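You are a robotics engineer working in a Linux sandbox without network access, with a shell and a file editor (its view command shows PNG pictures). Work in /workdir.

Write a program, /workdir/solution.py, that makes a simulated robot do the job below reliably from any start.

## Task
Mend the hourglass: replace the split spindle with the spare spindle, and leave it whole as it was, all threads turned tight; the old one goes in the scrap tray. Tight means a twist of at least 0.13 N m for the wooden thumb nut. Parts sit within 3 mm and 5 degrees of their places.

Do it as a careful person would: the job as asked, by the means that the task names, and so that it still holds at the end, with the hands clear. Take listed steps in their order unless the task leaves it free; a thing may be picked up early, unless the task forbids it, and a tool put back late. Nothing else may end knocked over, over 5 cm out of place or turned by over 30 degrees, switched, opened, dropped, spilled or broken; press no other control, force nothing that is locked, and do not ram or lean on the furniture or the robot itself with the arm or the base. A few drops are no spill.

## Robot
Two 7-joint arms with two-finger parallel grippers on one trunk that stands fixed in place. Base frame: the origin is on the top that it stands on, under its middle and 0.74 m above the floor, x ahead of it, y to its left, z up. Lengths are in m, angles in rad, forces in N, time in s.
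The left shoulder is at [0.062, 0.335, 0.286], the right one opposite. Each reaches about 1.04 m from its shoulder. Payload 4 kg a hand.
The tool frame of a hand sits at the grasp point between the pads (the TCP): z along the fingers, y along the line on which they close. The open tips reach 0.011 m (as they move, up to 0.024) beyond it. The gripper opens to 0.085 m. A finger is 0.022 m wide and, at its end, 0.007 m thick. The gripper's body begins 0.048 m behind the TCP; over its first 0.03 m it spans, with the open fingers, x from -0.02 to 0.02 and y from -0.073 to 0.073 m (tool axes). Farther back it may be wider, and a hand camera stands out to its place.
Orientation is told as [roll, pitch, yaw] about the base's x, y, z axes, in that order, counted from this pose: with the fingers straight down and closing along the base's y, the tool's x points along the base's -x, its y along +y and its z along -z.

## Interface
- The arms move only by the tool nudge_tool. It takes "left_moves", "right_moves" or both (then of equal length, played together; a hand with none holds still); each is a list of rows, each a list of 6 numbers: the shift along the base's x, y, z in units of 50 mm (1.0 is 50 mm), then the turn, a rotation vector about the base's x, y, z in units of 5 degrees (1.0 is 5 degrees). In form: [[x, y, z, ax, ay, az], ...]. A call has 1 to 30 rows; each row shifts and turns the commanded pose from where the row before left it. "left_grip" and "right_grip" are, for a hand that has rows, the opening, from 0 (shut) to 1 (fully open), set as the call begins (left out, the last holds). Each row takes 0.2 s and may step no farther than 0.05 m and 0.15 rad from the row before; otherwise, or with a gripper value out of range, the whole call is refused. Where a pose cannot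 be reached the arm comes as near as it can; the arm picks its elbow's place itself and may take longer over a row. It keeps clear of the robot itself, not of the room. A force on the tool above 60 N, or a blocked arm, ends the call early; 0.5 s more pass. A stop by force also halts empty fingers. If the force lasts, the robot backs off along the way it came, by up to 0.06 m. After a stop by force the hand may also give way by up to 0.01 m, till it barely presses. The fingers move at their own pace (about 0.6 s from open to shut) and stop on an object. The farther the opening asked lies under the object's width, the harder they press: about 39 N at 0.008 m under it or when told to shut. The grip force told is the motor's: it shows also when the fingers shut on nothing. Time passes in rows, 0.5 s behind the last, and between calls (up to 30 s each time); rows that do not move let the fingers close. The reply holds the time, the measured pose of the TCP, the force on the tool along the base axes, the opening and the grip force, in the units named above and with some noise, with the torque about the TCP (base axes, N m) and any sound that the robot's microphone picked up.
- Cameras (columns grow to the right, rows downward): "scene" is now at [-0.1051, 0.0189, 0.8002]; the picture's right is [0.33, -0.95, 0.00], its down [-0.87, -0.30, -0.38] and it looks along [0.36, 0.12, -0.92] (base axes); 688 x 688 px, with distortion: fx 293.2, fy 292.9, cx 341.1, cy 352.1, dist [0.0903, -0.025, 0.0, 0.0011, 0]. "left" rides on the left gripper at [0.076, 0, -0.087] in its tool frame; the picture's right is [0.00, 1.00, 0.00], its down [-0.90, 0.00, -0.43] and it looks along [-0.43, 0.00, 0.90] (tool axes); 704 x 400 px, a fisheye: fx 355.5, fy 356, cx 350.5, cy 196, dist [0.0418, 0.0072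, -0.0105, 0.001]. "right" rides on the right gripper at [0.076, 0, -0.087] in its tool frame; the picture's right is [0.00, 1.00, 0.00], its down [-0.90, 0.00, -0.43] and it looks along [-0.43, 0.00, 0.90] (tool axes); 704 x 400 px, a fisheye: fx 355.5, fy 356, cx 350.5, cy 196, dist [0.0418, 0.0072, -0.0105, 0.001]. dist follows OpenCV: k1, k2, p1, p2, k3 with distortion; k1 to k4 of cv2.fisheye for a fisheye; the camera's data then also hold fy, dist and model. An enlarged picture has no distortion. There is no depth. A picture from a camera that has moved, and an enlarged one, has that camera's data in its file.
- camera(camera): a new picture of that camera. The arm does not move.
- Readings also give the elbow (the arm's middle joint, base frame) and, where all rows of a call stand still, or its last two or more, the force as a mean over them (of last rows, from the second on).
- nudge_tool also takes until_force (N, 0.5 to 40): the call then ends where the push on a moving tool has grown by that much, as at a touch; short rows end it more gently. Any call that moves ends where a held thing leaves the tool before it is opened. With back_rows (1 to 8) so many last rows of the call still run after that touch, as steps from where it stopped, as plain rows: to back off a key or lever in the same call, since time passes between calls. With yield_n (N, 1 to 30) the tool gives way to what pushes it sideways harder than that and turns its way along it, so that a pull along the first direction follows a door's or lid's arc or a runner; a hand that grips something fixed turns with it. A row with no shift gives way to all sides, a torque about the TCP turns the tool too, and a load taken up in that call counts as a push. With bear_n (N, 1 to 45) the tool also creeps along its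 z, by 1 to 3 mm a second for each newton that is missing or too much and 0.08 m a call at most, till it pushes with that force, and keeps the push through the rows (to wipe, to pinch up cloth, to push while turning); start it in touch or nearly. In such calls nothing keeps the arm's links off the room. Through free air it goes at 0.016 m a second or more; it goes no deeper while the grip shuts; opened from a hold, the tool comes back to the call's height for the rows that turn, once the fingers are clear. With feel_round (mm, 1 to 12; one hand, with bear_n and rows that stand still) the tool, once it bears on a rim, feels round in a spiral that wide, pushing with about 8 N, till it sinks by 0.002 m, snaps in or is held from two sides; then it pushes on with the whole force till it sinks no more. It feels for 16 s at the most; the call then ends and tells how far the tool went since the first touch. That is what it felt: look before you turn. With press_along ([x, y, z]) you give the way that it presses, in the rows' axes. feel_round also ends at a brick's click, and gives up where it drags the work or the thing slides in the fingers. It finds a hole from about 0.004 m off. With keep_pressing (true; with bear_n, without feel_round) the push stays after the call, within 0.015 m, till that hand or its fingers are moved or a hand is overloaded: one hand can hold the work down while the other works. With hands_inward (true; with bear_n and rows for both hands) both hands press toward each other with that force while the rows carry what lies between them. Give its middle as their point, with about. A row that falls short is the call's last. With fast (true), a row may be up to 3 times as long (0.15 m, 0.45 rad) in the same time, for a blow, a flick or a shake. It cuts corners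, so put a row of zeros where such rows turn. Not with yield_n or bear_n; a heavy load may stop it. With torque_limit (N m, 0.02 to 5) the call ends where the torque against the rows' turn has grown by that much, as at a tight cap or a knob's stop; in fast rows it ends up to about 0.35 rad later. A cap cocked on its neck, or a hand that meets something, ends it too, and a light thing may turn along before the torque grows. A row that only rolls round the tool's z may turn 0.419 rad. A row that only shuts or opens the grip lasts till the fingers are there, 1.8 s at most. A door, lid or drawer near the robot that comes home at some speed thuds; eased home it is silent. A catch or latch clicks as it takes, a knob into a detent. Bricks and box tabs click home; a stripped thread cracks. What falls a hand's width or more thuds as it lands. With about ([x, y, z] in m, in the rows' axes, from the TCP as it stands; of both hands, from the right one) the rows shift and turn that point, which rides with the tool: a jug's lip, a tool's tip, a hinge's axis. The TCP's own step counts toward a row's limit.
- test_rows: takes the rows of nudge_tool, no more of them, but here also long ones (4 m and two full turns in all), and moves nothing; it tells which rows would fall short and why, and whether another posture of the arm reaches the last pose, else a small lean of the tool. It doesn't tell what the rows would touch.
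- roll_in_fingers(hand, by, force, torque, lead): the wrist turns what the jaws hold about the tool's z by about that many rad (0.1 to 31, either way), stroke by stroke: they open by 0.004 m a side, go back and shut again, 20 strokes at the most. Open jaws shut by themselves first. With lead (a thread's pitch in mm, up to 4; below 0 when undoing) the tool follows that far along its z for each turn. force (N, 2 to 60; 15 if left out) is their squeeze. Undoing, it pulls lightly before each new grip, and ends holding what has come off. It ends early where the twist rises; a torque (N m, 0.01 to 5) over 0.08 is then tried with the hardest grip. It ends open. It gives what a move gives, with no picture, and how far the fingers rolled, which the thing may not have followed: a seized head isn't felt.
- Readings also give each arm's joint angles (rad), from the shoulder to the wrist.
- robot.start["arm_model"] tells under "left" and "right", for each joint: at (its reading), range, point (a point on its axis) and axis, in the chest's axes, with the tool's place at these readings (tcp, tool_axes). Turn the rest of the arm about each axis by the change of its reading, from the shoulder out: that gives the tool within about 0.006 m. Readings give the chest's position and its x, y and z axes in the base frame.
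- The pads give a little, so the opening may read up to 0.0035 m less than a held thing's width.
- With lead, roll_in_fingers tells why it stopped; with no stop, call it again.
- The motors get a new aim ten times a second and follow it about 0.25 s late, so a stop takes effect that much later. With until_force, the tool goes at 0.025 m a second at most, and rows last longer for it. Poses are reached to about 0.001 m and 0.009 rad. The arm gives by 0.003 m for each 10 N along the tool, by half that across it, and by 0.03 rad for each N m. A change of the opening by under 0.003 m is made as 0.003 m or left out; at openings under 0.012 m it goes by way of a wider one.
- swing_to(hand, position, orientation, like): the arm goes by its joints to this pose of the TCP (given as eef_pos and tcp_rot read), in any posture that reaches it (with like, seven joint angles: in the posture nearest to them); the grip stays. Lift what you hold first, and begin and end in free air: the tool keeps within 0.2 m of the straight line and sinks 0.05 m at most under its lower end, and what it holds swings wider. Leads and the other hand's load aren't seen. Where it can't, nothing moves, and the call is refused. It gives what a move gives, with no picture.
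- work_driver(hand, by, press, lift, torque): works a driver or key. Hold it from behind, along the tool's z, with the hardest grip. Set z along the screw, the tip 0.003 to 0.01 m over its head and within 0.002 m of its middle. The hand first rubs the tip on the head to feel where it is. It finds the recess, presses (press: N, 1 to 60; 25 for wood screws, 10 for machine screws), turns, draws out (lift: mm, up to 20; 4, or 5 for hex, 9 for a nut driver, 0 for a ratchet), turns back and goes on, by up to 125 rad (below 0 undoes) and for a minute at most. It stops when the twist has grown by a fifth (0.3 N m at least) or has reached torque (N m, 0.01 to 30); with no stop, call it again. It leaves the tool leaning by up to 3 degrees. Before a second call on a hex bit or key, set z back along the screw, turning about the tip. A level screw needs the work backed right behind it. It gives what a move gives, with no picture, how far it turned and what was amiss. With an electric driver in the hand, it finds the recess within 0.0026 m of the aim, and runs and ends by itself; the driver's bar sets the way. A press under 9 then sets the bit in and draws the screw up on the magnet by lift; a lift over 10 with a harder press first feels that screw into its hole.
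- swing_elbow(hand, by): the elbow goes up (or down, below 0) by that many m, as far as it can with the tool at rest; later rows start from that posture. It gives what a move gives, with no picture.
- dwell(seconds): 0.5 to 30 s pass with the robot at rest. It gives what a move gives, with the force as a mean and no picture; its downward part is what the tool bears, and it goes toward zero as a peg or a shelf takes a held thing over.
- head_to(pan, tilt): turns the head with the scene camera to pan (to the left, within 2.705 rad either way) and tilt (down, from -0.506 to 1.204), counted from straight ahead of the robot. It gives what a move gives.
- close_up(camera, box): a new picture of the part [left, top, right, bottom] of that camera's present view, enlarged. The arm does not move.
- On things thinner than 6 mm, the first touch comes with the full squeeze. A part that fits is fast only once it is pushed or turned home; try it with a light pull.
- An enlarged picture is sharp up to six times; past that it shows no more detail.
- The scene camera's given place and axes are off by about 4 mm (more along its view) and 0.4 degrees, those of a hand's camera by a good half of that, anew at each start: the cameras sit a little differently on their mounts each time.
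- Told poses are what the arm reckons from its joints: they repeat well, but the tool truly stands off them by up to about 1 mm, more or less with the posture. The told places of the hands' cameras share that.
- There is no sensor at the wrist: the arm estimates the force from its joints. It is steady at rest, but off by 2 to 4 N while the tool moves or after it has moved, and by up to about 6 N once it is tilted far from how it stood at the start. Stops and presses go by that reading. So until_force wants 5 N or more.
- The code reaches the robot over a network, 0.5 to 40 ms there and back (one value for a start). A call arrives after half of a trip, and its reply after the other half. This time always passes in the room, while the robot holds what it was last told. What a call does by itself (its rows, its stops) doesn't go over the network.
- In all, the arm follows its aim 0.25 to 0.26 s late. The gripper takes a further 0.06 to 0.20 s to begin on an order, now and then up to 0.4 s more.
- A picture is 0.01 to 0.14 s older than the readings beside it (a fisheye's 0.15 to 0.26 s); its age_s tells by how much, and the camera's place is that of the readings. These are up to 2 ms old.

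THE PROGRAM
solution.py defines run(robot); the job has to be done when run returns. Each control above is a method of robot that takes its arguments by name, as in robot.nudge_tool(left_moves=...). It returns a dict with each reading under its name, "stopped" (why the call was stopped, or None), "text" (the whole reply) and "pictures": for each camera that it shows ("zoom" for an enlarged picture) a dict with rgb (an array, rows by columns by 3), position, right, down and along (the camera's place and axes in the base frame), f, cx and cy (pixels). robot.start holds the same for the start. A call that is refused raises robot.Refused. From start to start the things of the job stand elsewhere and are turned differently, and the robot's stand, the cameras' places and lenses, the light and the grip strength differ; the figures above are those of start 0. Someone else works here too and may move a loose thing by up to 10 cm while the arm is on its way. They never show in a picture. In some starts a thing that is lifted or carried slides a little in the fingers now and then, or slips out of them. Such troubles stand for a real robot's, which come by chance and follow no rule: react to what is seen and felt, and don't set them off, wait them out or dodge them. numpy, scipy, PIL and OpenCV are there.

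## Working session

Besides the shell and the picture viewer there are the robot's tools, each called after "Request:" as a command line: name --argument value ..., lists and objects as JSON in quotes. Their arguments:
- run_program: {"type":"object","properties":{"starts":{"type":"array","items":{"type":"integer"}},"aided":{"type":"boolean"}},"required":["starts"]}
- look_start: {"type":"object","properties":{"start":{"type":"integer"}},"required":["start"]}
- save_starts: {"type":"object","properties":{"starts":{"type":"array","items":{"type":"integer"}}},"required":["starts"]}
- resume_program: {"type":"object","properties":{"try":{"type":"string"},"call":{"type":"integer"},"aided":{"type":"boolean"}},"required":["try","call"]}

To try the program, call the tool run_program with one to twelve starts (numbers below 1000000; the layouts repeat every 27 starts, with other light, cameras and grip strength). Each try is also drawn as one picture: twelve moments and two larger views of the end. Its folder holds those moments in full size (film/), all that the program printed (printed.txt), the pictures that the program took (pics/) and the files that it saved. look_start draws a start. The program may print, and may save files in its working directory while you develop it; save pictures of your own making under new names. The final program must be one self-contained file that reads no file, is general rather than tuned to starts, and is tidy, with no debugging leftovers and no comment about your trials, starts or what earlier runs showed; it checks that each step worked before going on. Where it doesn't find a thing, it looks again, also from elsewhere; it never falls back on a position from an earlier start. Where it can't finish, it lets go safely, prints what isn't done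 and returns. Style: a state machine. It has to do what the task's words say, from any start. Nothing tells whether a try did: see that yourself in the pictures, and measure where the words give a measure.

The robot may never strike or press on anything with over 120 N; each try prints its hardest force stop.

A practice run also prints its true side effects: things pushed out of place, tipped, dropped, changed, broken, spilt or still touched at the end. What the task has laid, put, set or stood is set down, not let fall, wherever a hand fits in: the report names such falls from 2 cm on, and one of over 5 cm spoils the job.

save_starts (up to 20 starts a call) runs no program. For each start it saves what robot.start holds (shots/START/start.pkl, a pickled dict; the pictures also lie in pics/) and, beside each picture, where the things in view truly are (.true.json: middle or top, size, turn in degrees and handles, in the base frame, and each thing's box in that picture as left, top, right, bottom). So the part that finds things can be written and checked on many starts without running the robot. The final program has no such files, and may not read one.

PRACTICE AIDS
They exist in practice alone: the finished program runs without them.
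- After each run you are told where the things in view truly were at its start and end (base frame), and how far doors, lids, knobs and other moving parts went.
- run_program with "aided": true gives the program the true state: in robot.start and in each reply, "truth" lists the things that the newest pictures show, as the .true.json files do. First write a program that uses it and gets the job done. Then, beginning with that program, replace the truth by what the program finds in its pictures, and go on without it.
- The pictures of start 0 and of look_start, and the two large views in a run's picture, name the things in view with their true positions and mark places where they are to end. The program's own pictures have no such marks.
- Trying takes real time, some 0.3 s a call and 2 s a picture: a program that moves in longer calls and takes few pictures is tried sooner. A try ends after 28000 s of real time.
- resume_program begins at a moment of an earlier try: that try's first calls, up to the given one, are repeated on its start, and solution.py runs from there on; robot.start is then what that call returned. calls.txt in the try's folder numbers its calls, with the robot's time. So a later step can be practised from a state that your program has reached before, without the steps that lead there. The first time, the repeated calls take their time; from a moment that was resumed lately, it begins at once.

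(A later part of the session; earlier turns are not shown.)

```bash
cd /workdir; cat src/d_fit* src/e_space*
```

```text
# ---------------------------------------------------------------- outlines

class Shape:
    """Points all over a convex turned part, from (radius, height) pairs.

    With stem, the first pair is no end of the part: it only tells which way the part goes on.
    """

    def __init__(self, *profile, stem=False):
        self.points = np.array([at(radius * heading(a), z) for radius, z in profile for a in np.arange(72) * TAU / 72])
        self.stem = 72 * stem

    def outline(self, view, origin):
        """The points that lie on the part's outline in a view, and the outward normals there."""
        normals = np.array([heading(a)[:2] for a in np.arange(48) * TAU / 48])
        chosen = np.argmax(view.project(origin + self.points) @ normals.T, axis=0)
        return self.points[chosen[chosen >= self.stem]], normals[chosen >= self.stem]


NUT = Shape((0.0083, 0.0), (0.0104, 0.004), (0.0109, 0.008), (0.01085, 0.012), (0.0105, 0.015), (0.009, 0.018),
            (0.0065, 0.02), (0.002, 0.0215))
KNOB = Shape((0.01285, 0.006), (0.0129, 0.009), (0.0133, 0.012), (0.009, 0.014), (0.004, 0.0155))
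PLATE = Shape((0.0622, -0.008), (0.0619, -0.0052), (0.0582, 0.0))
COUNTERSINK = Shape((0.0038, 0.0))
BORE = Shape((0.0028, -0.001))
ROD_END = Shape((0.0025, -0.012), (0.0025, -0.0013), (0.0017, -0.0005), stem=True)
SPINDLE_HEAD = Shape((0.0075, 0.0))
SPINDLE_FOOT = Shape((0.0075, 0.02), (0.0075, 0.0), stem=True)


def edge_strength(view, pixels, normals):
    """How plainly a colour edge runs across each normal (0 to 1)."""
    down, right = np.gradient(np.sqrt(cv2.GaussianBlur(view.rgb, (0, 0), 1.5) + 10), axis=(0, 1))
    products = np.dstack([(right * right).sum(2), (right * down).sum(2), (down * down).sum(2)])
    xx, xy, yy = np.moveaxis(view.sample(pixels, products), -1, 0)
    across = xx * normals[:, 0] ** 2 + 2 * xy * normals[:, 0] * normals[:, 1] + yy * normals[:, 1] ** 2
    return ramp(np.sqrt(abs(across)) - np.sqrt(abs(xx + yy - across)), 0.01, 0.16) * view.shows(pixels)


def edges_near(view, pixels, normals, reach):
    """The strongest colour edge within reach along each normal: its offset and its strength."""
    offsets = np.arange(-reach - 1, reach + 1.01, 0.5)
    sideways = normals[:, ::-1] * [1, -1]
    colours = np.mean([view.sample(pixels[:, None] + shift * sideways[:, None] + offsets[:, None] * normals[:, None])
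                       for shift in (-1.5, 0, 1.5)], axis=0)
    slope = np.linalg.norm(np.gradient(np.sqrt(colours + 10), 0.5, axis=1), axis=2)
    best = 2 + np.argmax((slope * (1 - 0.5 * (offsets / (reach + 1)) ** 2))[:, 2:-2], axis=1)
    before, peak, after = (slope[np.arange(len(best)), best + k] for k in (-1, 0, 1))
    between = np.clip(0.5 * (before - after) / np.minimum(before - 2 * peak + after, -1e-6), -1, 1)
    crest = (peak >= before) & (peak >= after) & view.shows(pixels)
    return offsets[best] + 0.5 * between, ramp(peak, 0.04, 0.2) * crest


def adjust(misses, steps, weights, scale):
    """Robust Gauss-Newton steps on parameters that count in units of their spread and are drawn toward zero."""
    for _ in range(4):
        miss = misses(steps)
        slopes = np.array([(misses(steps + change) - miss) * 100 for change in np.eye(len(steps)) / 100])
        pull = slopes * weights / (1 + (miss / scale) ** 2)
        steps = steps - np.linalg.solve(pull @ slopes.T + np.eye(len(steps)), pull @ miss + steps)
    return steps


def fit_outlines(sights, guess, spread, start=None):
    """Adjusts parameters until the parts' outlines lie on edges in the pictures.

    sights(parameters) lists (view, shape, its origin); spread tells how far each parameter may be off the guess.
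    Returns the parameters and, for each part, the share of its outline that lies on an edge.
    """
    def misses(steps):
        return [(view.project(origin + points) * normals).sum(1) - edge
                for (view, _, origin), (points, normals, edge, _) in zip(sights(guess + steps * spread), marks)]

    guess, spread = np.array(guess, float), np.array(spread, float)
    steps = np.zeros(len(guess)) if start is None else (start - guess) / spread
    for reach in (5, 3.5, 2.5, 2.5):
        marks = []
        for view, shape, origin in sights(guess + steps * spread):
            points, normals = shape.outline(view, origin)
            pixels = view.project(origin + points)
            offsets, weights = edges_near(view, pixels, normals, reach)
            marks.append((points, normals, (pixels * normals).sum(1) + offsets, weights))
        weights = np.concatenate([mark[3] for mark in marks])
        steps = adjust(lambda steps: np.concatenate(misses(steps)), steps, (weights / 2.5) ** 2, 0.35 * reach)
    shares = [np.mean((abs(miss) < 2) & (mark[3] > 0.2)) for miss, mark in zip(misses(steps), marks)]
    return guess + steps * spread, np.array(shares)


def match_outlines(view, parts, guess, spans):
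    """Searches a grid of parameters, this far round a guess, for the best outlines, and then fits them.

    parts(parameters) lists (shape, its origin).
    """
    guess, spans = np.array(guess, float), np.array(spans, float)
    outlines = [shape.outline(view, origin) for shape, origin in parts(guess)]

    def pixels(values):
        return np.vstack([view.project(origin + points) for (_, origin), (points, _) in zip(parts(values), outlines)])

    slopes = np.array([(pixels(guess + change) - pixels(guess - change)) / 2 for change in np.diag(spans)])
    counts = np.clip(np.linalg.norm(slopes, axis=2).max(1) / 2.5, 1, 14 if len(guess) > 2 else 60).astype(int)
    grid = np.array(list(itertools.product(*[np.linspace(-1, 1, 2 * count + 1) for count in counts])))
    strength = edge_strength(view, pixels(guess) + np.tensordot(grid, slopes, 1), np.vstack([n for _, n in outlines]))
    best = guess + spans * grid[np.argmax(strength.mean(1) * (1 - 0.1 * (grid ** 2).mean(1)))]
    return fit_outlines(lambda values: [(view, *part) for part in parts(values)], best, spans)


def rod_parts(pose, nuts):
    """What shows on each rod: its bare end or its nut. nuts maps rods to the heights of their nuts' feet."""
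    return [(NUT, at(rod, nuts[k])) if k in nuts else (ROD_END, rod) for k, rod in enumerate(rod_places(pose, ROD_TOP))]


def top_parts(pose, z):
    return [(PLATE, at(pose, z)), (KNOB, at(pose, z))]


def hole_parts(pose, z):
    return [(shape, hole) for hole in rod_places(pose, z) for shape in (COUNTERSINK, BORE)]


def head_parts(place):
    """The upper end of the spare in its block."""
    return [(shape, at(place, SPARE_TOP)) for shape in (SPINDLE_HEAD, COUNTERSINK, BORE)]


def fit_heights(view, pose):
    """How high each nut stands over the top, and the share of its outline that shows."""
    def sights(values):
        nuts = [(NUT, rod + height * UP) for rod, height in zip(rod_places(values, PLATE_TOP), values[3:])]
        return [(view, *part) for part in nuts + top_parts(values, PLATE_TOP)]

    values, shares = fit_outlines(sights, [*pose, 0, 0, 0], [0.003, 0.003, 0.05, 0.004, 0.004, 0.004])
    return values[3:], shares[:3]


def fit_mount(views, grey, pose):
    """The hourglass's pose and the camera's mount, from views of the nuts from several sides.

    Also returns the share of the outlines that lie on edges.
    """
    def parts(pose):
        return rod_parts(pose, dict.fromkeys(range(3), PLATE_TOP)) + top_parts(pose, PLATE_TOP)

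    def mounted(values):
        for view in views:
            view.correct(values[3:])
        return views

    def misses(steps):
        values = guess + steps * spread
        nuts = rod_places(values, NUT_MIDDLE)
        return np.ravel([view.project(nuts) - mark for view, mark in zip(mounted(values), marks)])

    spread = np.array([0.005, 0.005, 0.05, 0.002, 0.002, 0.003, 0.004, 0.004, 0.004])
    guess, marks = np.r_[pose, np.zeros(6)], []
    for view in mounted(guess):
        rough, _ = find_hourglass(view, grey, pose, 0.08, 0.001)
        places = [match_outlines(view, lambda place: [(NUT, at(place, PLATE_TOP))], rod[:2], [0.007] * 2)[0]
                  for rod in rod_places(rough, 0)]
        marks.append(view.project([at(place, NUT_MIDDLE) for place in places]))
    steps = adjust(misses, adjust(misses, np.zeros(9), 0.4, 30), 0.4, 3)
    values, shares = fit_outlines(lambda values: [(view, *part) for view in mounted(values) for part in parts(values)],
                                  guess, spread, guess + steps * spread)
    return values[:3], values[3:], shares.mean()


# ---------------------------------------------------------------- room to move
# A pose is [x, y, z, lean about x, lean about y, roll]; roll is the bearing of the hand's camera.

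UPPER_ARM, FOREARM, HAND_LENGTH = 0.4208, 0.3144, 0.3095
LOWEST_JOINTS = np.array([-2.9, -2.1, -1.0, 0.2, -2.6, 0.1, -2.86])
HIGHEST_JOINTS = np.array([2.9, 2.1, 1.0, 2.48, 2.6, 1.98, 2.86])
TRAVEL_HEIGHT = 0.35
WALLS = (-0.32, 0.56)       # a wall may stand behind either long edge of the table


def shoulder(hand):
    return np.array([0.06, 0.33 * SIDE[hand], 0.2857])


def upright(place, z, roll):
    return np.array([place[0], place[1], z, 0.0, 0.0, roll])


def leaning(place, toward, lean, roll):
    """A pose with the wrist leaning out toward a bearing."""
    return np.array([*place, -lean * np.sin(toward), lean * np.cos(toward), roll])


def raised(pose, z):
    return np.array([*pose[:2], z, *pose[3:]])


def moved(pose, shift=(0, 0, 0), roll=0.0):
    return pose + [*shift, 0, 0, roll]


def tool_axes(poses):
    poses = np.asarray(poses)
    return turn(poses[..., 3:] * [1, 1, 0]) @ turn(poses[..., 3:] * [0, 0, 1]) @ np.diag([1.0, -1.0, -1.0])


def middle_roll(hand, place):
    """The roll that leaves the wrist midway between its stops."""
    return bearing(np.asarray(place[:2]) - shoulder(hand)[:2])


def within_stops(hand, place, roll):
    return middle_roll(hand, place) + wrap(roll - middle_roll(hand, place))


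def between(start, end, step, angle_step):
    """Evenly spaced poses after start, up to end."""
    change = end - start
    turned = np.linalg.norm(change[3:5]) + abs(change[5])
    count = max(1, int(np.ceil(max(np.linalg.norm(change[:3]) / step, turned / angle_step) - 1e-6)))
    return start + change * np.arange(1, count + 1)[:, None] / count


def along(corners):
    return np.vstack([corners[0]] + [between(a, b, 0.02, 0.15) for a, b in zip(corners, corners[1:])])


def posture(hand, poses):
    """Joint angles, with the elbow straight up, and the elbow's place for each pose."""
    side, axes = SIDE[hand], tool_axes(poses)
    reach = poses[:, :3] - HAND_LENGTH * axes[:, :, 2] - shoulder(hand)
    bend = np.arccos(np.clip(((reach ** 2).sum(1) - UPPER_ARM ** 2 - FOREARM ** 2) / (2 * UPPER_ARM * FOREARM), -1, 1))
    swing = np.arctan2(reach[:, 1], reach[:, 0])
    lift = np.arctan2(np.hypot(reach[:, 0], reach[:, 1]), reach[:, 2]) \
        - np.arctan2(FOREARM * np.sin(bend), UPPER_ARM + FOREARM * np.cos(bend))
    forearm = Rotation.from_euler("ZY", np.column_stack([swing, lift + bend])).as_matrix()
    wrist = forearm.transpose(0, 2, 1) @ axes @ np.diag([-1.0, -1.0, 1.0])
    joints = np.column_stack([-side * swing, lift, 0 * lift, bend, side * np.arctan2(wrist[:, 1, 2], wrist[:, 0, 2]),
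                              np.arccos(np.clip(wrist[:, 2, 2], -1, 1)),
                              side * np.arctan2(wrist[:, 2, 1], -wrist[:, 2, 0])])
    outward = np.column_stack([np.sin(lift) * np.cos(swing), np.sin(lift) * np.sin(swing), np.cos(lift)])
    return joints, shoulder(hand) + UPPER_ARM * outward


def hand_balls(gap):
    """Balls (x, y, z, radius) in the tool frame that cover a hand, with some margin."""
    balls = [(0, 0, z, 0.055) for z in (-0.14, -0.18, -0.22, -0.26, -0.31)]
    balls += [(0, 0, -0.1, 0.048), (0.078, 0, -0.098, 0.036), (0.05, 0, -0.11, 0.03)]
    for side in (-1, 1):
        balls += [(x, side * (gap / 2 + 0.0035), z, 0.006) for x in (-0.007, 0.007) for z in (0.019, 0.009)]
        balls += [(0, side * (gap / 2 + 0.006), -0.006, 0.013), (0, side * (gap / 2 + 0.017), -0.032, 0.02),
                  (0, side * (0.03 + gap / 5), -0.064, 0.027)]
    return np.array(balls)


def arm_balls(hand, poses, gap, load=()):
    """For each pose, the middles of balls that cover the arm and what it holds; and their radii."""
    _, elbows = posture(hand, poses)
    axes, balls = tool_axes(poses), np.vstack([hand_balls(gap), np.reshape(load, (-1, 4))])
    wrists = poses[:, :3] - HAND_LENGTH * axes[:, :, 2]
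    shares = np.linspace(0, 1, 8)[:, None]
    links = [start[:, None] + shares * (elbows - start)[:, None] for start in (wrists, 0 * wrists + shoulder(hand))]
    middles = poses[:, None, :3] + balls[:, :3] @ axes.transpose(0, 2, 1)
    return np.concatenate([middles] + links, axis=1), np.r_[balls[:, 3], np.full(16, 0.055)]


def guarded_balls(hand, pose):
    """Balls that the other arm has to stay out of: the robot wants more room round the column and the shoulder."""
    (middles,), radii = arm_balls(hand, pose[None], 0.04)
    column = np.linspace(at(shoulder(hand), 0), shoulder(hand), 8)[:-1]
    return np.vstack([middles, column]), np.r_[radii[:-8], 0.072, 0.072, 0.072, 0.063, radii[-4:], np.full(7, 0.072)]


def distance_to(corners, points):
    """How far points lie outside a convex outline; below zero inside it."""
    sides = np.roll(corners, -1, axis=0) - corners
    offsets = points[..., None, :] - corners
    shares = np.clip((offsets * sides).sum(-1) / np.maximum((sides ** 2).sum(-1), 1e-12), 0, 1)
    distance = np.linalg.norm(offsets - shares[..., None] * sides, axis=-1).min(-1)
    cross = sides[:, 0] * offsets[..., 1] - sides[:, 1] * offsets[..., 0]
    return np.where((cross > 0).all(-1) | (cross < 0).all(-1), -distance, distance)


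def rectangle(pose, length, width):
    return np.array([(at(pose, 0) + a * length / 2 * heading(pose[2]) + b * width / 2 * heading(pose[2] + TAU / 4))[:2]
                     for a, b in ((1, 1), (-1, 1), (-1, -1), (1, -1))])


class Bench:
    """The table's bare places and all that stands on it, as upright prisms."""

    def __init__(self):
        self.chart = Chart((0.12, 0.0), 0.39, 0.003)
        self.bare = np.zeros(self.chart.xy.shape[:2])
        self.prisms = {}
        self.put("post bracket", rectangle((0.01, 0, 0), 0.12, 0.056), 0.0, 0.125)
        self.put("post foot", (0, 0), 0.05, 0.06)
        for k, z in enumerate(np.arange(0.12, 0.8, 0.06)):
            self.put(f"post {k}", (-0.29 * (z - 0.09), 0), 0.03, z + 0.06, z)
        for hand in SIDE:
            self.put(f"{hand} column", shoulder(hand)[:2], 0.048, 0.3)
        for k, x in enumerate(WALLS):
            self.put(f"wall {k}", rectangle((x + np.sign(x), 0, 0), 2, 4), 0.0, 2.0)

    def put(self, name, corners, radius, high, low=-1.0):
        self.prisms[name] = (np.reshape(corners, (-1, 2)), radius, low, high)

    def remove(self, prefix):
        self.prisms = {name: prism for name, prism in self.prisms.items() if not name.startswith(prefix)}

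    def put_sheet(self, name, corners, facing):
        """A standing card, which slopes away from its long edge that faces a place."""
        corners = cv2.convexHull(corners.astype(np.float32))[:, 0]
        rough = cv2.approxPolyDP(corners, 0.012, True)[:, 0]
        sides = np.roll(rough, -1, axis=0) - rough
        inward = sides[:, ::-1] * [-1, 1]
        inward *= np.sign((inward * (rough.mean(0) - rough)).sum(1, keepdims=True))
        toward = rough.mean(0) - facing[:2]
        front = np.argmax(inward @ toward)
        back = bearing(inward[front])
        for k, low in enumerate((0.0, 0.07, 0.14, 0.21)):
            middle = at(rough[front], 0) + (0.985 + low / 3) * heading(back)
            area, part = cv2.intersectConvexConvex(corners, rectangle((*middle[:2], back), 2, 3).astype(np.float32))
            if area > 0:
                self.put(f"{name} {k}", part.astype(float), 0.0, low + 0.07)

    def put_hourglass(self, pose, with_top=True):
        self.remove("hourglass")
        self.put("hourglass base", pose[:2], PLATE_RADIUS, 0.028)
        for k, (radius, low, high) in enumerate([(0.027, 0, 0.06), (0.02, 0, 0.07), (0.012, 0, 0.15),
                                                 (0.02, 0.104, 0.15), (0.027, 0.114, 0.15)]):
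            self.put(f"hourglass glass {k}", pose[:2], radius, high, low)
        for k, rod in enumerate(rod_places(pose, 0)):
            self.put(f"hourglass rod {k}", rod[:2], 0.0075, ROD_TOP + 0.013 * with_top)
        if with_top:
            self.put("hourglass top", pose[:2], PLATE_RADIUS, PLATE_TOP, SPINDLE_TOP)
            self.put("hourglass knob", pose[:2], 0.013, PLATE_TOP + 0.016, PLATE_TOP)

    def gaps(self, hand, poses, gap, other=None, load=(), ignore=()):
        """For each pose, the least room round the arm; -1 where it is out of reach.

        other is the pose of the other hand.
        """
        poses = np.atleast_2d(poses)
        joints, _ = posture(hand, poses)
        middles, radii = arm_balls(hand, poses, gap, load)
        least = np.where(((joints > LOWEST_JOINTS) & (joints < HIGHEST_JOINTS)).all(1), 1.0, -1.0)
        for name, (corners, radius, low, high) in self.prisms.items():
            if name.startswith(tuple(ignore)):
                continue
            some = slice(-16) if name == f"{hand} column" else slice(None)
            aside = distance_to(corners, middles[:, some, :2]) - radius
            above = np.maximum(middles[:, some, 2] - high, low - middles[:, some, 2])
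            away = np.hypot(np.maximum(aside, 0), np.maximum(above, 0)) + np.minimum(np.maximum(aside, above), 0)
            least = np.minimum(least, (away - radii[some]).min(1))
        if other is not None:
            other_middles, other_radii = guarded_balls(other_hand(hand), other)
            apart = np.linalg.norm(middles[:, :, None] - other_middles, axis=-1) - radii[:, None] - other_radii
            least = np.minimum(least, apart.min((1, 2)))
        return least

    def room(self, hand, corners, gap, **details):
        """The least room along a path through these poses."""
        poses = along(corners)
        joints, _ = posture(hand, poses)
        if len(poses) > 1 and abs(np.diff(joints, axis=0)).max() > 1.0:
            return -1.0
        return self.gaps(hand, poses, gap, **details).min()

    def route(self, hand, start, end, height, gap, **details):
        """Poses at this height that lead from over start to over end, straight or round the post; None if none do."""
        start, end = raised(start, height), raised(end, height)
        places = ((0.13, 0), (0.2, 0), (0.08, 0.15 * SIDE[hand]))
        rolls = ((start[5] + end[5]) / 2, within_stops(hand, (0.15, 0), 0.0))
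        for detour in [[]] + [[upright(place, height, roll)] for place in places for roll in rolls]:
            if self.room(hand, [start, *detour, end], gap, **details) > 0:
                return [start, *detour, end]
        return None

    def roll_range(self, hand, place, z, gap, **details):
        """The widest span of rolls through which an upright hand can turn at a place."""
        rolls = middle_roll(hand, place) + np.linspace(-2.65, 2.65, 29)
        free = self.gaps(hand, [upright(place, z, roll) for roll in rolls], gap, **details) > 0
        changes = np.flatnonzero(np.diff(np.r_[False, free, False])).reshape(-1, 2)
        first, past = max(changes, key=lambda span: span[1] - span[0], default=(14, 15))
        return rolls[first], rolls[past - 1]

    def grip_at(self, hand, place, z, gap, roll, **details):
        """The roomiest upright pose at a place, as near this roll as may be, and its room."""
        poses = np.array([upright(place, z, middle_roll(hand, place) + turned) for turned in np.linspace(-2.5, 2.5, 15)])
        gaps = np.minimum(self.gaps(hand, poses, gap, **details), 0.02)
        best = np.argmax(gaps - 0.001 * abs(poses[:, 5] - roll))
        return poses[best], gaps[best]

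    def spots(self, radius, near, ignore=None):
        """Bare places with room for a thing of this radius: near ones first, and those behind the post last."""
        places = self.chart.xy[::4, ::4][self.bare[::4, ::4] > radius]
        for name, (corners, size, low, _) in self.prisms.items():
            if low < 0.03 and name != ignore:
                places = places[distance_to(corners, places) - size > radius]
        return places[np.argsort(np.linalg.norm(places - near[:2], axis=1) + 2 * np.maximum(0.05 - places[:, 0], 0))]


def other_hand(hand):
    return "left" if hand == "right" else "right"


def rest_pose(hand):
    place = (0.33, 0.4 * SIDE[hand])
    return upright(place, 0.45, within_stops(hand, place, -1.55 * SIDE[hand]))
```

```bash
cd /workdir; cat src/f_plan* src/g_arm*
```

```text
# ---------------------------------------------------------------- plans

# The TCP's height over a gripped nut's foot, the top's upper face and the spindles' upper ends.
NUT_GRIP, KNOB_GRIP, SPARE_GRIP, SPLIT_GRIP = 0.027, 0.0265, -0.008, 0.009
# The TCP's heights for looking at the hourglass, a nut or the top on the table and the tray, and for carrying.
LOOK_HEIGHT, NUT_LOOK_HEIGHT, TOP_LOOK_HEIGHT, TRAY_LOOK_HEIGHT = 0.225, 0.062, 0.078, 0.25
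CARRY_HEIGHT, SPINDLE_CARRY_HEIGHT = 0.235, 0.32
# Openings of the fingers.
NUT_WIDTH, NUT_LIGHT, NUT_FIRM, NUT_CLEAR = 0.0212, 0.018, 0.016, 0.034
SPINDLE_WIDTH, SPINDLE_LIGHT, SPINDLE_CLEAR = 0.0143, 0.011, 0.028
KNOB_WIDTH, KNOB_CLEAR = 0.0255, 0.04
SHUT, OPEN = 0.0, 0.085
# Balls in the tool frame that cover a held part.
NUT_LOAD = [(0, 0, 0.016, 0.014)]
TOP_LOAD = [(*(0.052 * heading(a))[:2], 0.032, 0.014) for a in np.arange(16) * TAU / 16]
SPINDLE_LOAD = [(0, 0, z, 0.012) for z in np.linspace(0.03, 0.12, 6)]


def best_of(plans):
    return max(filter(None, plans), key=lambda plan: plan["merit"], default=None)


def stroke_range(bench, hand, rod, other):
    return bench.roll_range(hand, rod, PLATE_TOP + NUT_GRIP, NUT_CLEAR, other=other, ignore=["hourglass"])


def hold_path(rod, toward, lean, hand):
    """From travel height to a slanted grip on a spindle's waist, with the camera underneath."""
    waist = at(rod, 0.075)
    pose = leaning(waist, toward, lean, within_stops(hand, waist + 0.25 * heading(toward), toward))
    back = -tool_axes(pose)[:, 2]
    ready = moved(pose, 0.075 * back + 0.02 * heading(toward))
    return [raised(ready, TRAVEL_HEIGHT), ready, moved(pose, 0.045 * back), moved(pose, 0.013 * back)]


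def hold_options(bench, helper, glass):
    """The best few ways (merit, rod, path) to a grip on a spindle that leave the other hand room at the other rods."""
    worker, rods, options = other_hand(helper), rod_places(glass, 0), []
    for k, offset, lean in itertools.product(range(3), np.radians(np.arange(-48, 49, 6)), np.radians([44, 52, 60])):
        path = hold_path(rods[k], glass[2] + k * TAU / 3 + offset, lean, helper)
        if bench.gaps(helper, path, SPINDLE_CLEAR, ignore=[f"hourglass rod {k}"]).min() > 0:
            room = bench.room(helper, path, SPINDLE_CLEAR, other=rest_pose(worker), ignore=[f"hourglass rod {k}"])
            far_room = bench.room(helper, path, SPINDLE_CLEAR, ignore=["hourglass"])
            if room > 0:
                merit = 20 * min(far_room, 0.03) + 60 * min(room, 0.004) - 0.5 * offset ** 2 - abs(lean - 0.9)
                options.append((merit, k, path))
    for merit, k, path in sorted(options, key=lambda option: -option[0])[:10]:
        spans = [np.ptp(stroke_range(bench, worker, rod, path[-1])) for rod in rods[:k] + rods[k + 1:]]
        if min(spans) > 1.2:
            yield merit + 0.2 * np.mean(spans), k, path


def can_park(bench, hand, other):
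    """Whether a hand can reach bare places on the table."""
    poses = [upright(spot, NUT_GRIP, middle_roll(hand, spot) + roll)
             for spot in bench.spots(0.026, other)[::11] for roll in (-1.6, 0, 1.6)]
    return (bench.gaps(hand, poses, KNOB_CLEAR, other=other) > 0.006).sum() > 5


def plan_hold(bench, glass, home, nuts, parking):
    """How one hand steadies the hourglass by a spindle while the other turns the nuts of the other two rods.

    nuts are those still to be turned; with parking, they go onto the table. The plan's spin is the angle by which
    the hourglass has to be turned first; home is the bearing at which it belongs.
    """
    plans = []
    for twist in (0, 0.35, -0.35, 0.7, -0.7, 1.05):
        bench.put_hourglass(glass + [0, 0, twist])
        for helper in SIDE:
            for merit, rod, path in hold_options(bench, helper, glass + [0, 0, twist]):
                if parking and not can_park(bench, other_hand(helper), path[-1]):
                    continue
                for third in (0, 1, -1):
                    spin, served = wrap(twist + third * TAU / 3), nuts - {(rod - third) % 3}
                    bother = 0.4 * (abs(spin) > 0.1) + 0.2 * (abs(wrap(glass[2] + spin - home)) > 0.2)
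                    if served:
                        plans.append(dict(merit=merit + 2 * len(served) - bother, hand=helper, rod=rod, path=path,
                                          spin=spin, nuts=served))
        if plans:
            break
    bench.put_hourglass(glass)
    return best_of(plans)


def plan_turning(bench, hand, glass, angle):
    """The grip on the knob with which a hand turns the hourglass by this angle, or as far as it can."""
    low, high = bench.roll_range(hand, glass, PLATE_TOP + KNOB_GRIP, KNOB_CLEAR, other=rest_pose(other_hand(hand)),
                                 ignore=["hourglass"])
    angle = np.clip(angle, low - high, high - low)
    if high > low:
        return dict(merit=high - low + np.linalg.norm(glass[:2] - shoulder(hand)[:2]), hand=hand, angle=angle,
                    grip=upright(glass, PLATE_TOP + KNOB_GRIP, (low + high - angle) / 2))
    return None


def plan_parking(bench, hand, start, radius, grip_height, load, other):
    """A bare spot to which a gripped part can be taken from start, as the pose in which it is let go of."""
    details = dict(other=other, load=load)
    for margin in (0.018, 0.006):
        for spot in bench.spots(radius + margin / 3, start):
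            end, room = bench.grip_at(hand, spot, grip_height, KNOB_CLEAR, start[5], other=other)
            if room > margin and bench.room(hand, [raised(end, CARRY_HEIGHT), end], KNOB_CLEAR, **details) > margin:
                route = bench.route(hand, start, end, CARRY_HEIGHT, KNOB_WIDTH, **details)
                if route:
                    return dict(merit=10 * margin - np.linalg.norm(spot - start[:2]), hand=hand, grip=start,
                                route=route, end=end)
    return None


def plan_lifting(bench, hand, glass):
    """The grip on the top's knob and the way to a bare spot."""
    other = rest_pose(other_hand(hand))
    grip, room = bench.grip_at(hand, glass, PLATE_TOP + KNOB_GRIP, KNOB_CLEAR, middle_roll(hand, glass), other=other,
                               ignore=["hourglass"])
    if room > 0:
        return plan_parking(bench, hand, grip, PLATE_RADIUS + 0.003, PLATE_THICKNESS + KNOB_GRIP, TOP_LOAD, other)
    return None


def plan_capping(bench, hand, glass, top):
    """The grip on the lying top's knob and the pose in which the top is back on its rods."""
    plans, other = [], rest_pose(other_hand(hand))
    empty, laden = dict(other=other, ignore=["top"]), dict(other=other, ignore=["top", "hourglass"], load=TOP_LOAD)
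    for roll in middle_roll(hand, top) + np.linspace(-2.6, 2.6, 27):
        grip = upright(top, PLATE_THICKNESS + KNOB_GRIP, roll)
        seat = upright(glass, PLATE_TOP + KNOB_GRIP, within_stops(hand, glass, roll + glass[2] - top[2]))
        descent = [raised(grip, CARRY_HEIGHT), raised(grip, TOP_LOOK_HEIGHT)]
        room = min(bench.room(hand, descent, OPEN, **empty), bench.room(hand, [descent[1], grip], KNOB_CLEAR, **empty),
                   bench.room(hand, descent, KNOB_WIDTH, **laden), bench.gaps(hand, seat, OPEN, **laden).min())
        route = room > 0 and bench.route(hand, grip, seat, CARRY_HEIGHT, KNOB_WIDTH, **laden)
        if route:
            merit = min(room, 0.02) - 0.002 * abs(seat[5] - roll) - 0.001 * abs(seat[5] - middle_roll(hand, glass))
            plans.append(dict(merit=merit, hand=hand, grip=grip, route=route, seat=seat))
    return best_of(plans)


def spindle_grips(bench, hand, glass, k, z):
    """Upright grips on the head of spindle k that keep the fingers off the glass, the squarest first."""
    rod, options = rod_places(glass, 0)[k], []
    for side, offset in itertools.product((0, np.pi), (0, -0.25, 0.25)):
        grip = upright(rod, z, within_stops(hand, rod, glass[2] + k * TAU / 3 + side + offset))
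        if bench.room(hand, [raised(grip, TRAVEL_HEIGHT), grip], SPINDLE_CLEAR, other=rest_pose(other_hand(hand)),
                      ignore=[f"hourglass rod {k}"]) > 0:
            options.append((abs(offset) + 0.05 * abs(grip[5] - middle_roll(hand, rod)), grip))
    return [grip for _, grip in sorted(options, key=lambda option: option[0])]


def lay_path(tray, toward, lean, roll):
    """Poses that set a spindle's foot in the tray and let it swivel in the fingers until it lies."""
    hinge = SPLIT_GRIP + 0.006
    length = SPINDLE_LENGTH - 0.006
    foot = at(tray, 0.009) - 0.056 * heading(toward)
    poses = []
    for share in np.linspace(0, 1, 9):
        slope = lean + share * (np.radians(86.5) - lean)
        head = foot + length * (np.sin(slope) * heading(toward) + np.cos(slope) * UP)
        pose = leaning(head, toward, lean * (1 - share), roll)
        poses.append(moved(pose, -hinge * tool_axes(pose)[:, 2]))
    return poses


def over_tray(hand, tray):
    """From where a hand looks at the tray: a little to the side that is away from the other arm."""
    return at(tray, 0) + 0.025 * heading(bearing(at(tray, 0) - shoulder(other_hand(hand))))


def plan_laying(bench, hand, start, tray):
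    """With a spindle in the hand: the ways from start to over the tray, on down to it, and through the laying."""
    plans, details = [], dict(other=rest_pose(other_hand(hand)), ignore=["tray"])
    for toward in tray[2] + np.add.outer((0, np.pi), (0, -0.3, 0.3)).ravel():
        for side, lean in itertools.product((0, np.pi), (0.7, 0.56, 0.44)):
            roll = within_stops(hand, tray, toward + side)
            laying = lay_path(tray, toward, lean, roll)
            descent = [upright(over_tray(hand, tray), TRAY_LOOK_HEIGHT, roll), raised(laying[0], 0.2),
                       moved(laying[0], 0.012 * UP)]
            room = min(bench.room(hand, laying + [raised(laying[-1], TRAVEL_HEIGHT)], SPINDLE_CLEAR, **details),
                       bench.room(hand, descent, SPINDLE_WIDTH, load=SPINDLE_LOAD, **details))
            route = room > 0 and bench.route(hand, start, descent[0], SPINDLE_CARRY_HEIGHT, SPINDLE_WIDTH,
                                             load=SPINDLE_LOAD, **details)
            if route:
                merit = min(room, 0.02) + 0.08 * lean - 0.001 * abs(roll - start[5]) - 0.02 * abs(np.sin(toward - tray[2]))
                plans.append(dict(merit=merit, route=route, descent=descent, laying=laying))
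    return best_of(plans)


def plan_pulling(bench, hand, glass, k, tray):
    """A grip on the split spindle with which the hand can also lay it in the tray."""
    for grip in spindle_grips(bench, hand, glass, k, SPINDLE_TOP + SPLIT_GRIP)[:3]:
        laying = plan_laying(bench, hand, grip, tray)
        if laying:
            return dict(merit=laying["merit"], hand=hand, grip=grip)
    return None


def plan_fetching(bench, hand, glass, k, spare):
    """The grip on the spare in its block and the grip with which it ends on rod k."""
    plans, details = [], dict(other=rest_pose(other_hand(hand)), ignore=["spare"])
    for seat in spindle_grips(bench, hand, glass, k, SPINDLE_TOP + SPARE_GRIP)[:3]:
        for roll in middle_roll(hand, spare) + np.linspace(-2.6, 2.6, 27):
            grip = upright(spare, SPARE_TOP + SPARE_GRIP, roll)
            room = bench.room(hand, [raised(grip, SPINDLE_CARRY_HEIGHT), grip], NUT_CLEAR, **details)
            route = room > 0 and bench.route(hand, grip, seat, SPINDLE_CARRY_HEIGHT, SPINDLE_WIDTH, load=SPINDLE_LOAD,
                                             **details)
            if route:
                merit = min(room, 0.02) - 0.002 * abs(roll - seat[5])
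                plans.append(dict(merit=merit, hand=hand, grip=grip, route=route, seat=seat))
        if plans:
            break
    return best_of(plans)


def plan_setting(bench, hand, glass, k, spot):
    """The grip on a nut that stands on the table and the way to rod k."""
    plans, details = [], dict(other=rest_pose(other_hand(hand)), ignore=[f"nut {k}"])
    rod = rod_places(glass, 0)[k]
    low, high = stroke_range(bench, hand, rod, details["other"])
    for roll in middle_roll(hand, spot) + np.linspace(-2.5, 2.5, 15):
        grip, seat = upright(spot, NUT_GRIP, roll), upright(rod, 0, np.clip(roll, low + 0.4, high - 0.4))
        room = bench.room(hand, [raised(grip, CARRY_HEIGHT), grip], NUT_CLEAR, **details)
        route = room > 0 and high - low > 0.8 \
            and bench.route(hand, grip, seat, CARRY_HEIGHT, NUT_WIDTH, load=NUT_LOAD, **details)
        if route:
            merit = min(room, 0.02) + 0.001 * (high - low - abs(roll - middle_roll(hand, rod))) - 0.002 * len(route)
            plans.append(dict(merit=merit, hand=hand, grip=grip, route=route))
    return best_of(plans)


def slanted_grip(hand, foot, toward, lean, side):
    """A grip on a nut or a knob with the wrist leaning out toward a bearing; the pads stay upright."""
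    tips = foot + (0.003 + 0.011 * np.sin(lean)) * UP - 0.01 * lean * heading(toward)
    pose = leaning(tips, toward, lean, within_stops(hand, foot, toward + side))
    return moved(pose, -0.024 * tool_axes(pose)[:, 2])


def plan_freeing(bench, hand, glass, name, foot, radius, is_good):
    """A slanted grip on a part that no upright hand can get at, and a shift (x, y, turn) of it that is_good.

    foot is the foot of the nut or the knob, and radius is that of the whole part.
    """
    options, details = [], dict(other=rest_pose(other_hand(hand)), ignore=[name])
    for slant in itertools.product(np.arange(18) * TAU / 18, (0.2, 0.35, 0.5, 0.7), (0, np.pi)):
        grip = slanted_grip(hand, foot, *slant)
        room = bench.room(hand, [raised(grip, TRAVEL_HEIGHT), grip], NUT_CLEAR, **details)
        if room > 0:
            options.append((min(room, 0.02) - 0.02 * slant[1], grip, slant))
    options = sorted(options, key=lambda option: -option[0])[:6]
    places = [place for place in bench.spots(radius + 0.004, foot, name)[:400] if options and any(
        bench.grip_at(either, place, foot[2] + NUT_GRIP, OPEN, 0, other=rest_pose(other_hand(either)),
                      ignore=[name])[1] > 0.006 for either in SIDE)]
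    for place in places[::1 + len(places) // 30]:
        for (merit, grip, (toward, lean, side)), spin in itertools.product(options, (0, 0.6, -0.6, 1.2, -1.2)):
            end = slanted_grip(hand, at(place, foot[2]), toward + spin, lean, side)
            route = [raised(grip, 0.1), raised(end, 0.1)]
            rim = [foot + radius * heading(angle) - grip[:3] for angle in np.arange(16) * TAU / 16]
            load = np.column_stack([rim @ tool_axes(grip), np.full(16, 0.012)])
            shift = np.array([*(place - foot[:2]), spin])
            if abs(end[5] - grip[5]) < 1.5 \
                    and bench.room(hand, [raised(end, TRAVEL_HEIGHT), end], KNOB_CLEAR, **details) > 0.003 \
                    and bench.room(hand, route, KNOB_WIDTH, load=load, **details) > 0 \
                    and any(is_good(either, shift) for either in SIDE):
                return dict(merit=merit, hand=hand, grip=grip, route=route, end=end, shift=shift)
    return None


# ---------------------------------------------------------------- one arm

class Trouble(Exception):
    """A step did not work."""


class NoRoom(Trouble):
    """Neither hand has room for a step."""


class Arm:
    """Moves one arm, keeps track of its commanded pose and takes pictures with its camera."""

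    CAMERA_PLACE = np.array([0.076, 0.0, -0.087])
    CAMERA_AXES = np.array([[0.0, 1.0, 0.0], [-0.9, 0.0, -0.43], [-0.43, 0.0, 0.9]]).T
    SMALLEST_SHIFT = 0.0002

    def __init__(self, robot, hand):
        self.robot, self.hand = robot, hand
        self.reply = robot.start
        self.aim = self.pose()
        self.mount = np.zeros(6)
        self.grey = None            # the table's colour to this camera
        self.way_back = None        # the poses that take the carried part to where it can be let go of

    # ---- readings

    def read(self, name):
        return np.array(self.reply[f"{self.hand}_{name}"], float)

    def axes(self):
        return Rotation.from_euler("xyz", self.read("tcp_rot")).as_matrix() @ np.diag([-1.0, 1.0, -1.0])

    def point(self, offset=(0, 0, 0)):
        """Where a point of the tool frame is."""
        return self.read("eef_pos") + self.axes() @ offset

    def in_fingers(self, point):
        """A point of a gripped part in the tool frame; the fingers have centred it between them."""
        return (point - self.point()) @ self.axes() * [1, 0, 1]

    def pose(self):
        axes = self.axes()
        hinge = np.cross(UP, -axes[:, 2])
        lean = hinge * np.arctan2(np.linalg.norm(hinge), -axes[2, 2]) / max(np.linalg.norm(hinge), 1e-9)
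        wound = middle_roll(self.hand, self.point((0, 0, -HAND_LENGTH))) - SIDE[self.hand] * self.read("joint angles")[6]
        return np.array([*self.point(), *lean[:2], wound + wrap(bearing(turn(lean).T @ axes[:, 0]) - wound)])

    def gap(self):
        return float(self.read("finger_gap"))

    def is_holding(self):
        return self.gap() > 0.006 and self.read("gripper_force") > 5

    # ---- moves

    def swing(self, pose):
        """Goes by the joints to a pose in free air, into the posture that the plans assume."""
        orientation = Rotation.from_matrix(tool_axes(pose) @ np.diag([-1.0, 1.0, -1.0])).as_euler("xyz")
        self.reply = self.robot.swing_to(hand=self.hand, position=pose[:3].tolist(), orientation=orientation.tolist(),
                                         like=posture(self.hand, pose[None])[0][0].tolist())
        self.aim = pose.copy()
        if self.reply["stopped"]:
            self.aim = self.pose()
            raise Trouble(f"the {self.hand} arm was stopped ({self.reply['stopped']})")

    def follow(self, poses, grip=None, force=None, torque=None):
        """One row for each pose. A force or a torque, if given, ends the (straight) move; returns whether it did."""
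        poses = np.reshape(poses, (-1, 6))
        for first in range(0, len(poses), 30):
            path = np.vstack([self.aim, poses[first:first + 30]])
            for before, pose in zip(path, path[1:]):
                if np.linalg.norm(pose[:3] - before[:3]) < self.SMALLEST_SHIFT:
                    pose[:3] = before[:3]
            axes = tool_axes(path)
            turns = Rotation.from_matrix(axes[1:] @ axes[:-1].transpose(0, 2, 1)).as_rotvec()
            rows = np.hstack([np.diff(path[:, :3], axis=0) / 0.05, np.degrees(turns) / 5]).round(6)
            orders = {f"{self.hand}_moves": rows.tolist()}
            if grip is not None and first == 0:
                orders[f"{self.hand}_grip"] = min(grip / OPEN, 1.0)
            if force is not None:
                orders["until_force"] = force
            if torque is not None:
                orders["torque_limit"] = torque
            self.reply = self.robot.nudge_tool(**orders)
            self.aim = path[-1]
            if " asked" in (self.reply["stopped"] or ""):
                way = path[-1] - path[0]
                self.aim = path[0] + way * (way @ (self.pose() - path[0])) / max(way @ way, 1e-9)
                return True
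            if self.reply["stopped"]:
                self.aim = self.pose()
                raise Trouble(f"the {self.hand} arm was stopped ({self.reply['stopped']})")
        return False

    def glide(self, *corners, step=0.03, grip=None, force=None):
        """Goes through poses in straight lines."""
        legs = [between(a, b, step, 0.13) for a, b in zip((self.aim, *corners), corners)]
        return self.follow(np.vstack([pose for leg in legs for pose in (leg, leg[-1:])]), grip, force)

    def reach(self, *corners, grip=None):
        """Glides through free air and makes sure of having arrived."""
        self.glide(*corners, grip=grip)
        for attempt in range(4):
            miss = abs(self.pose() - corners[-1])
            if miss[:3].max() < 0.002 + 0.0007 * attempt and miss[3:].max() < 0.02 + 0.007 * attempt:
                return
            if attempt:
                self.aim = self.pose()
            self.glide(corners[-1])
        raise Trouble(f"the {self.hand} hand does not reach its place")

    def grip(self, gap):
        self.follow([self.aim, self.aim], gap)

    def twist(self, end, grip):
        """Sets the fingers, then rolls the wrist."""
        self.follow(np.vstack([self.aim, self.aim, between(self.aim, end, 0.01, 0.19)]), grip)

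    def rise(self, z=TRAVEL_HEIGHT):
        if self.aim[2] < z - 0.005:
            self.glide(raised(self.aim, z))

    def travel(self, pose, grip):
        """With an empty hand: across at a safe height and straight down to a pose."""
        change = abs(pose - self.aim)
        if self.aim[2] < LOOK_HEIGHT - 0.005 or np.hypot(*change[:2]) > 0.06 or change[3:].max() > 0.1:
            self.rise()
            self.swing(raised(pose, max(pose[2], TRAVEL_HEIGHT)))
        self.reach(raised(pose, max(pose[2], self.aim[2])), pose, grip=grip)

    def rest(self):
        if np.linalg.norm(self.aim[:3] - rest_pose(self.hand)[:3]) > 0.01:
            self.rise()
            self.swing(rest_pose(self.hand))

    def line_up(self, target, z, tip=(0, 0, 0), roll=None):
        """Steers a point of the tool over the target, and comes down to z in ever smaller stages."""
        for height in (max(self.aim[2] - z, 0.005), 0.005, 0.003, 0.002, 0.001, 0.0):
            miss = at(target, 0) - at(self.point(tip), 0)
            twist = 0.0 if roll is None else wrap(roll - self.pose()[5])
            if np.linalg.norm(miss) < 0.0004 and abs(twist) < 0.005:
                if height < 0.004:
                    break
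                if height > 0.005:
                    continue
            share = 1.0 if height > 0.005 else 0.7
            self.glide(raised(moved(self.aim, share * miss, share * twist), z + height), step=0.01)
        if self.aim[2] > z + self.SMALLEST_SHIFT:
            self.glide(raised(self.aim, z))

    def feel_down(self, z):
        """Lowers the hand toward z till something bears it; returns whether anything does."""
        touched = self.follow(between(self.aim, raised(self.aim, z), 0.001, 0.1), force=5)
        return touched or self.point()[2] > z + 0.0015

    def pull_up(self, height, step=0.003):
        """Lifts what is gripped; returns whether it came without a fight."""
        return not self.glide(moved(self.aim, height * UP), step=step, force=12)

    def pick(self, place, z, width, grip=SHUT):
        self.line_up(place, z)
        self.grip(grip)
        self.check_grip(width)

    def check_grip(self, width):
        if abs(self.gap() - width) > 0.003 or not self.is_holding():
            raise Trouble(f"the {self.hand} fingers do not hold the part")

    def carry(self, route):
        """Lifts a part from where it rests and takes it along a route."""
        self.way_back = [*route[-2:0:-1], raised(self.aim, route[0][2]), self.aim]
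        if not self.pull_up(0.02):
            raise Trouble("the part sticks")
        self.reach(raised(self.aim, route[0][2]), *route[1:])

    def set_down(self):
        """Takes the held part to its resting place, feels for the ground and lets go."""
        *route, place = self.way_back
        self.reach(raised(self.aim, max(self.aim[2], route[0][2])), *route, moved(place, 0.016 * UP))
        self.way_back = [raised(place, place[2] + 0.016), place]
        if not self.feel_down(place[2] - 0.009):
            raise Trouble("no ground is felt under the part")
        self.way_back = None
        self.grip(self.gap() + 0.014)

    # ---- pictures

    def look(self, middle, half):
        """An enlarged picture that reaches about half (m) round a point."""
        self.follow([self.aim])
        lens = self.robot.start["pictures"][self.hand]
        local = (middle - self.point(self.CAMERA_PLACE)) @ self.axes() @ self.CAMERA_AXES
        off_axis = np.arctan2(np.hypot(*local[:2]), local[2])
        pixel = np.array([lens["cx"], lens["cy"]]) + lens["f"] * off_axis * local[:2] / max(np.hypot(*local[:2]), 1e-6)
        size = np.array(lens["rgb"].shape[1::-1])
        reach = min(lens["f"] * np.arctan(half / np.linalg.norm(local)), size[1] / 2)
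        pixel = np.clip(pixel, reach, size - reach)
        reply = self.robot.close_up(camera=self.hand, box=[int(v) for v in (*(pixel - reach), *(pixel + reach))])
        return View(reply["pictures"]["zoom"], self.mount)

    def looks(self, middle, half):
        """Pictures of a point: one from here and, for as long as more are asked for, others from elsewhere."""
        start = self.aim
        yield self.look(middle, half)
        for lift, ahead in ((0.012, -0.01), (0.03, 0.008)):
            self.reach(moved(start, lift * UP + ahead * heading(start[5])))
            yield self.look(middle, half)
```

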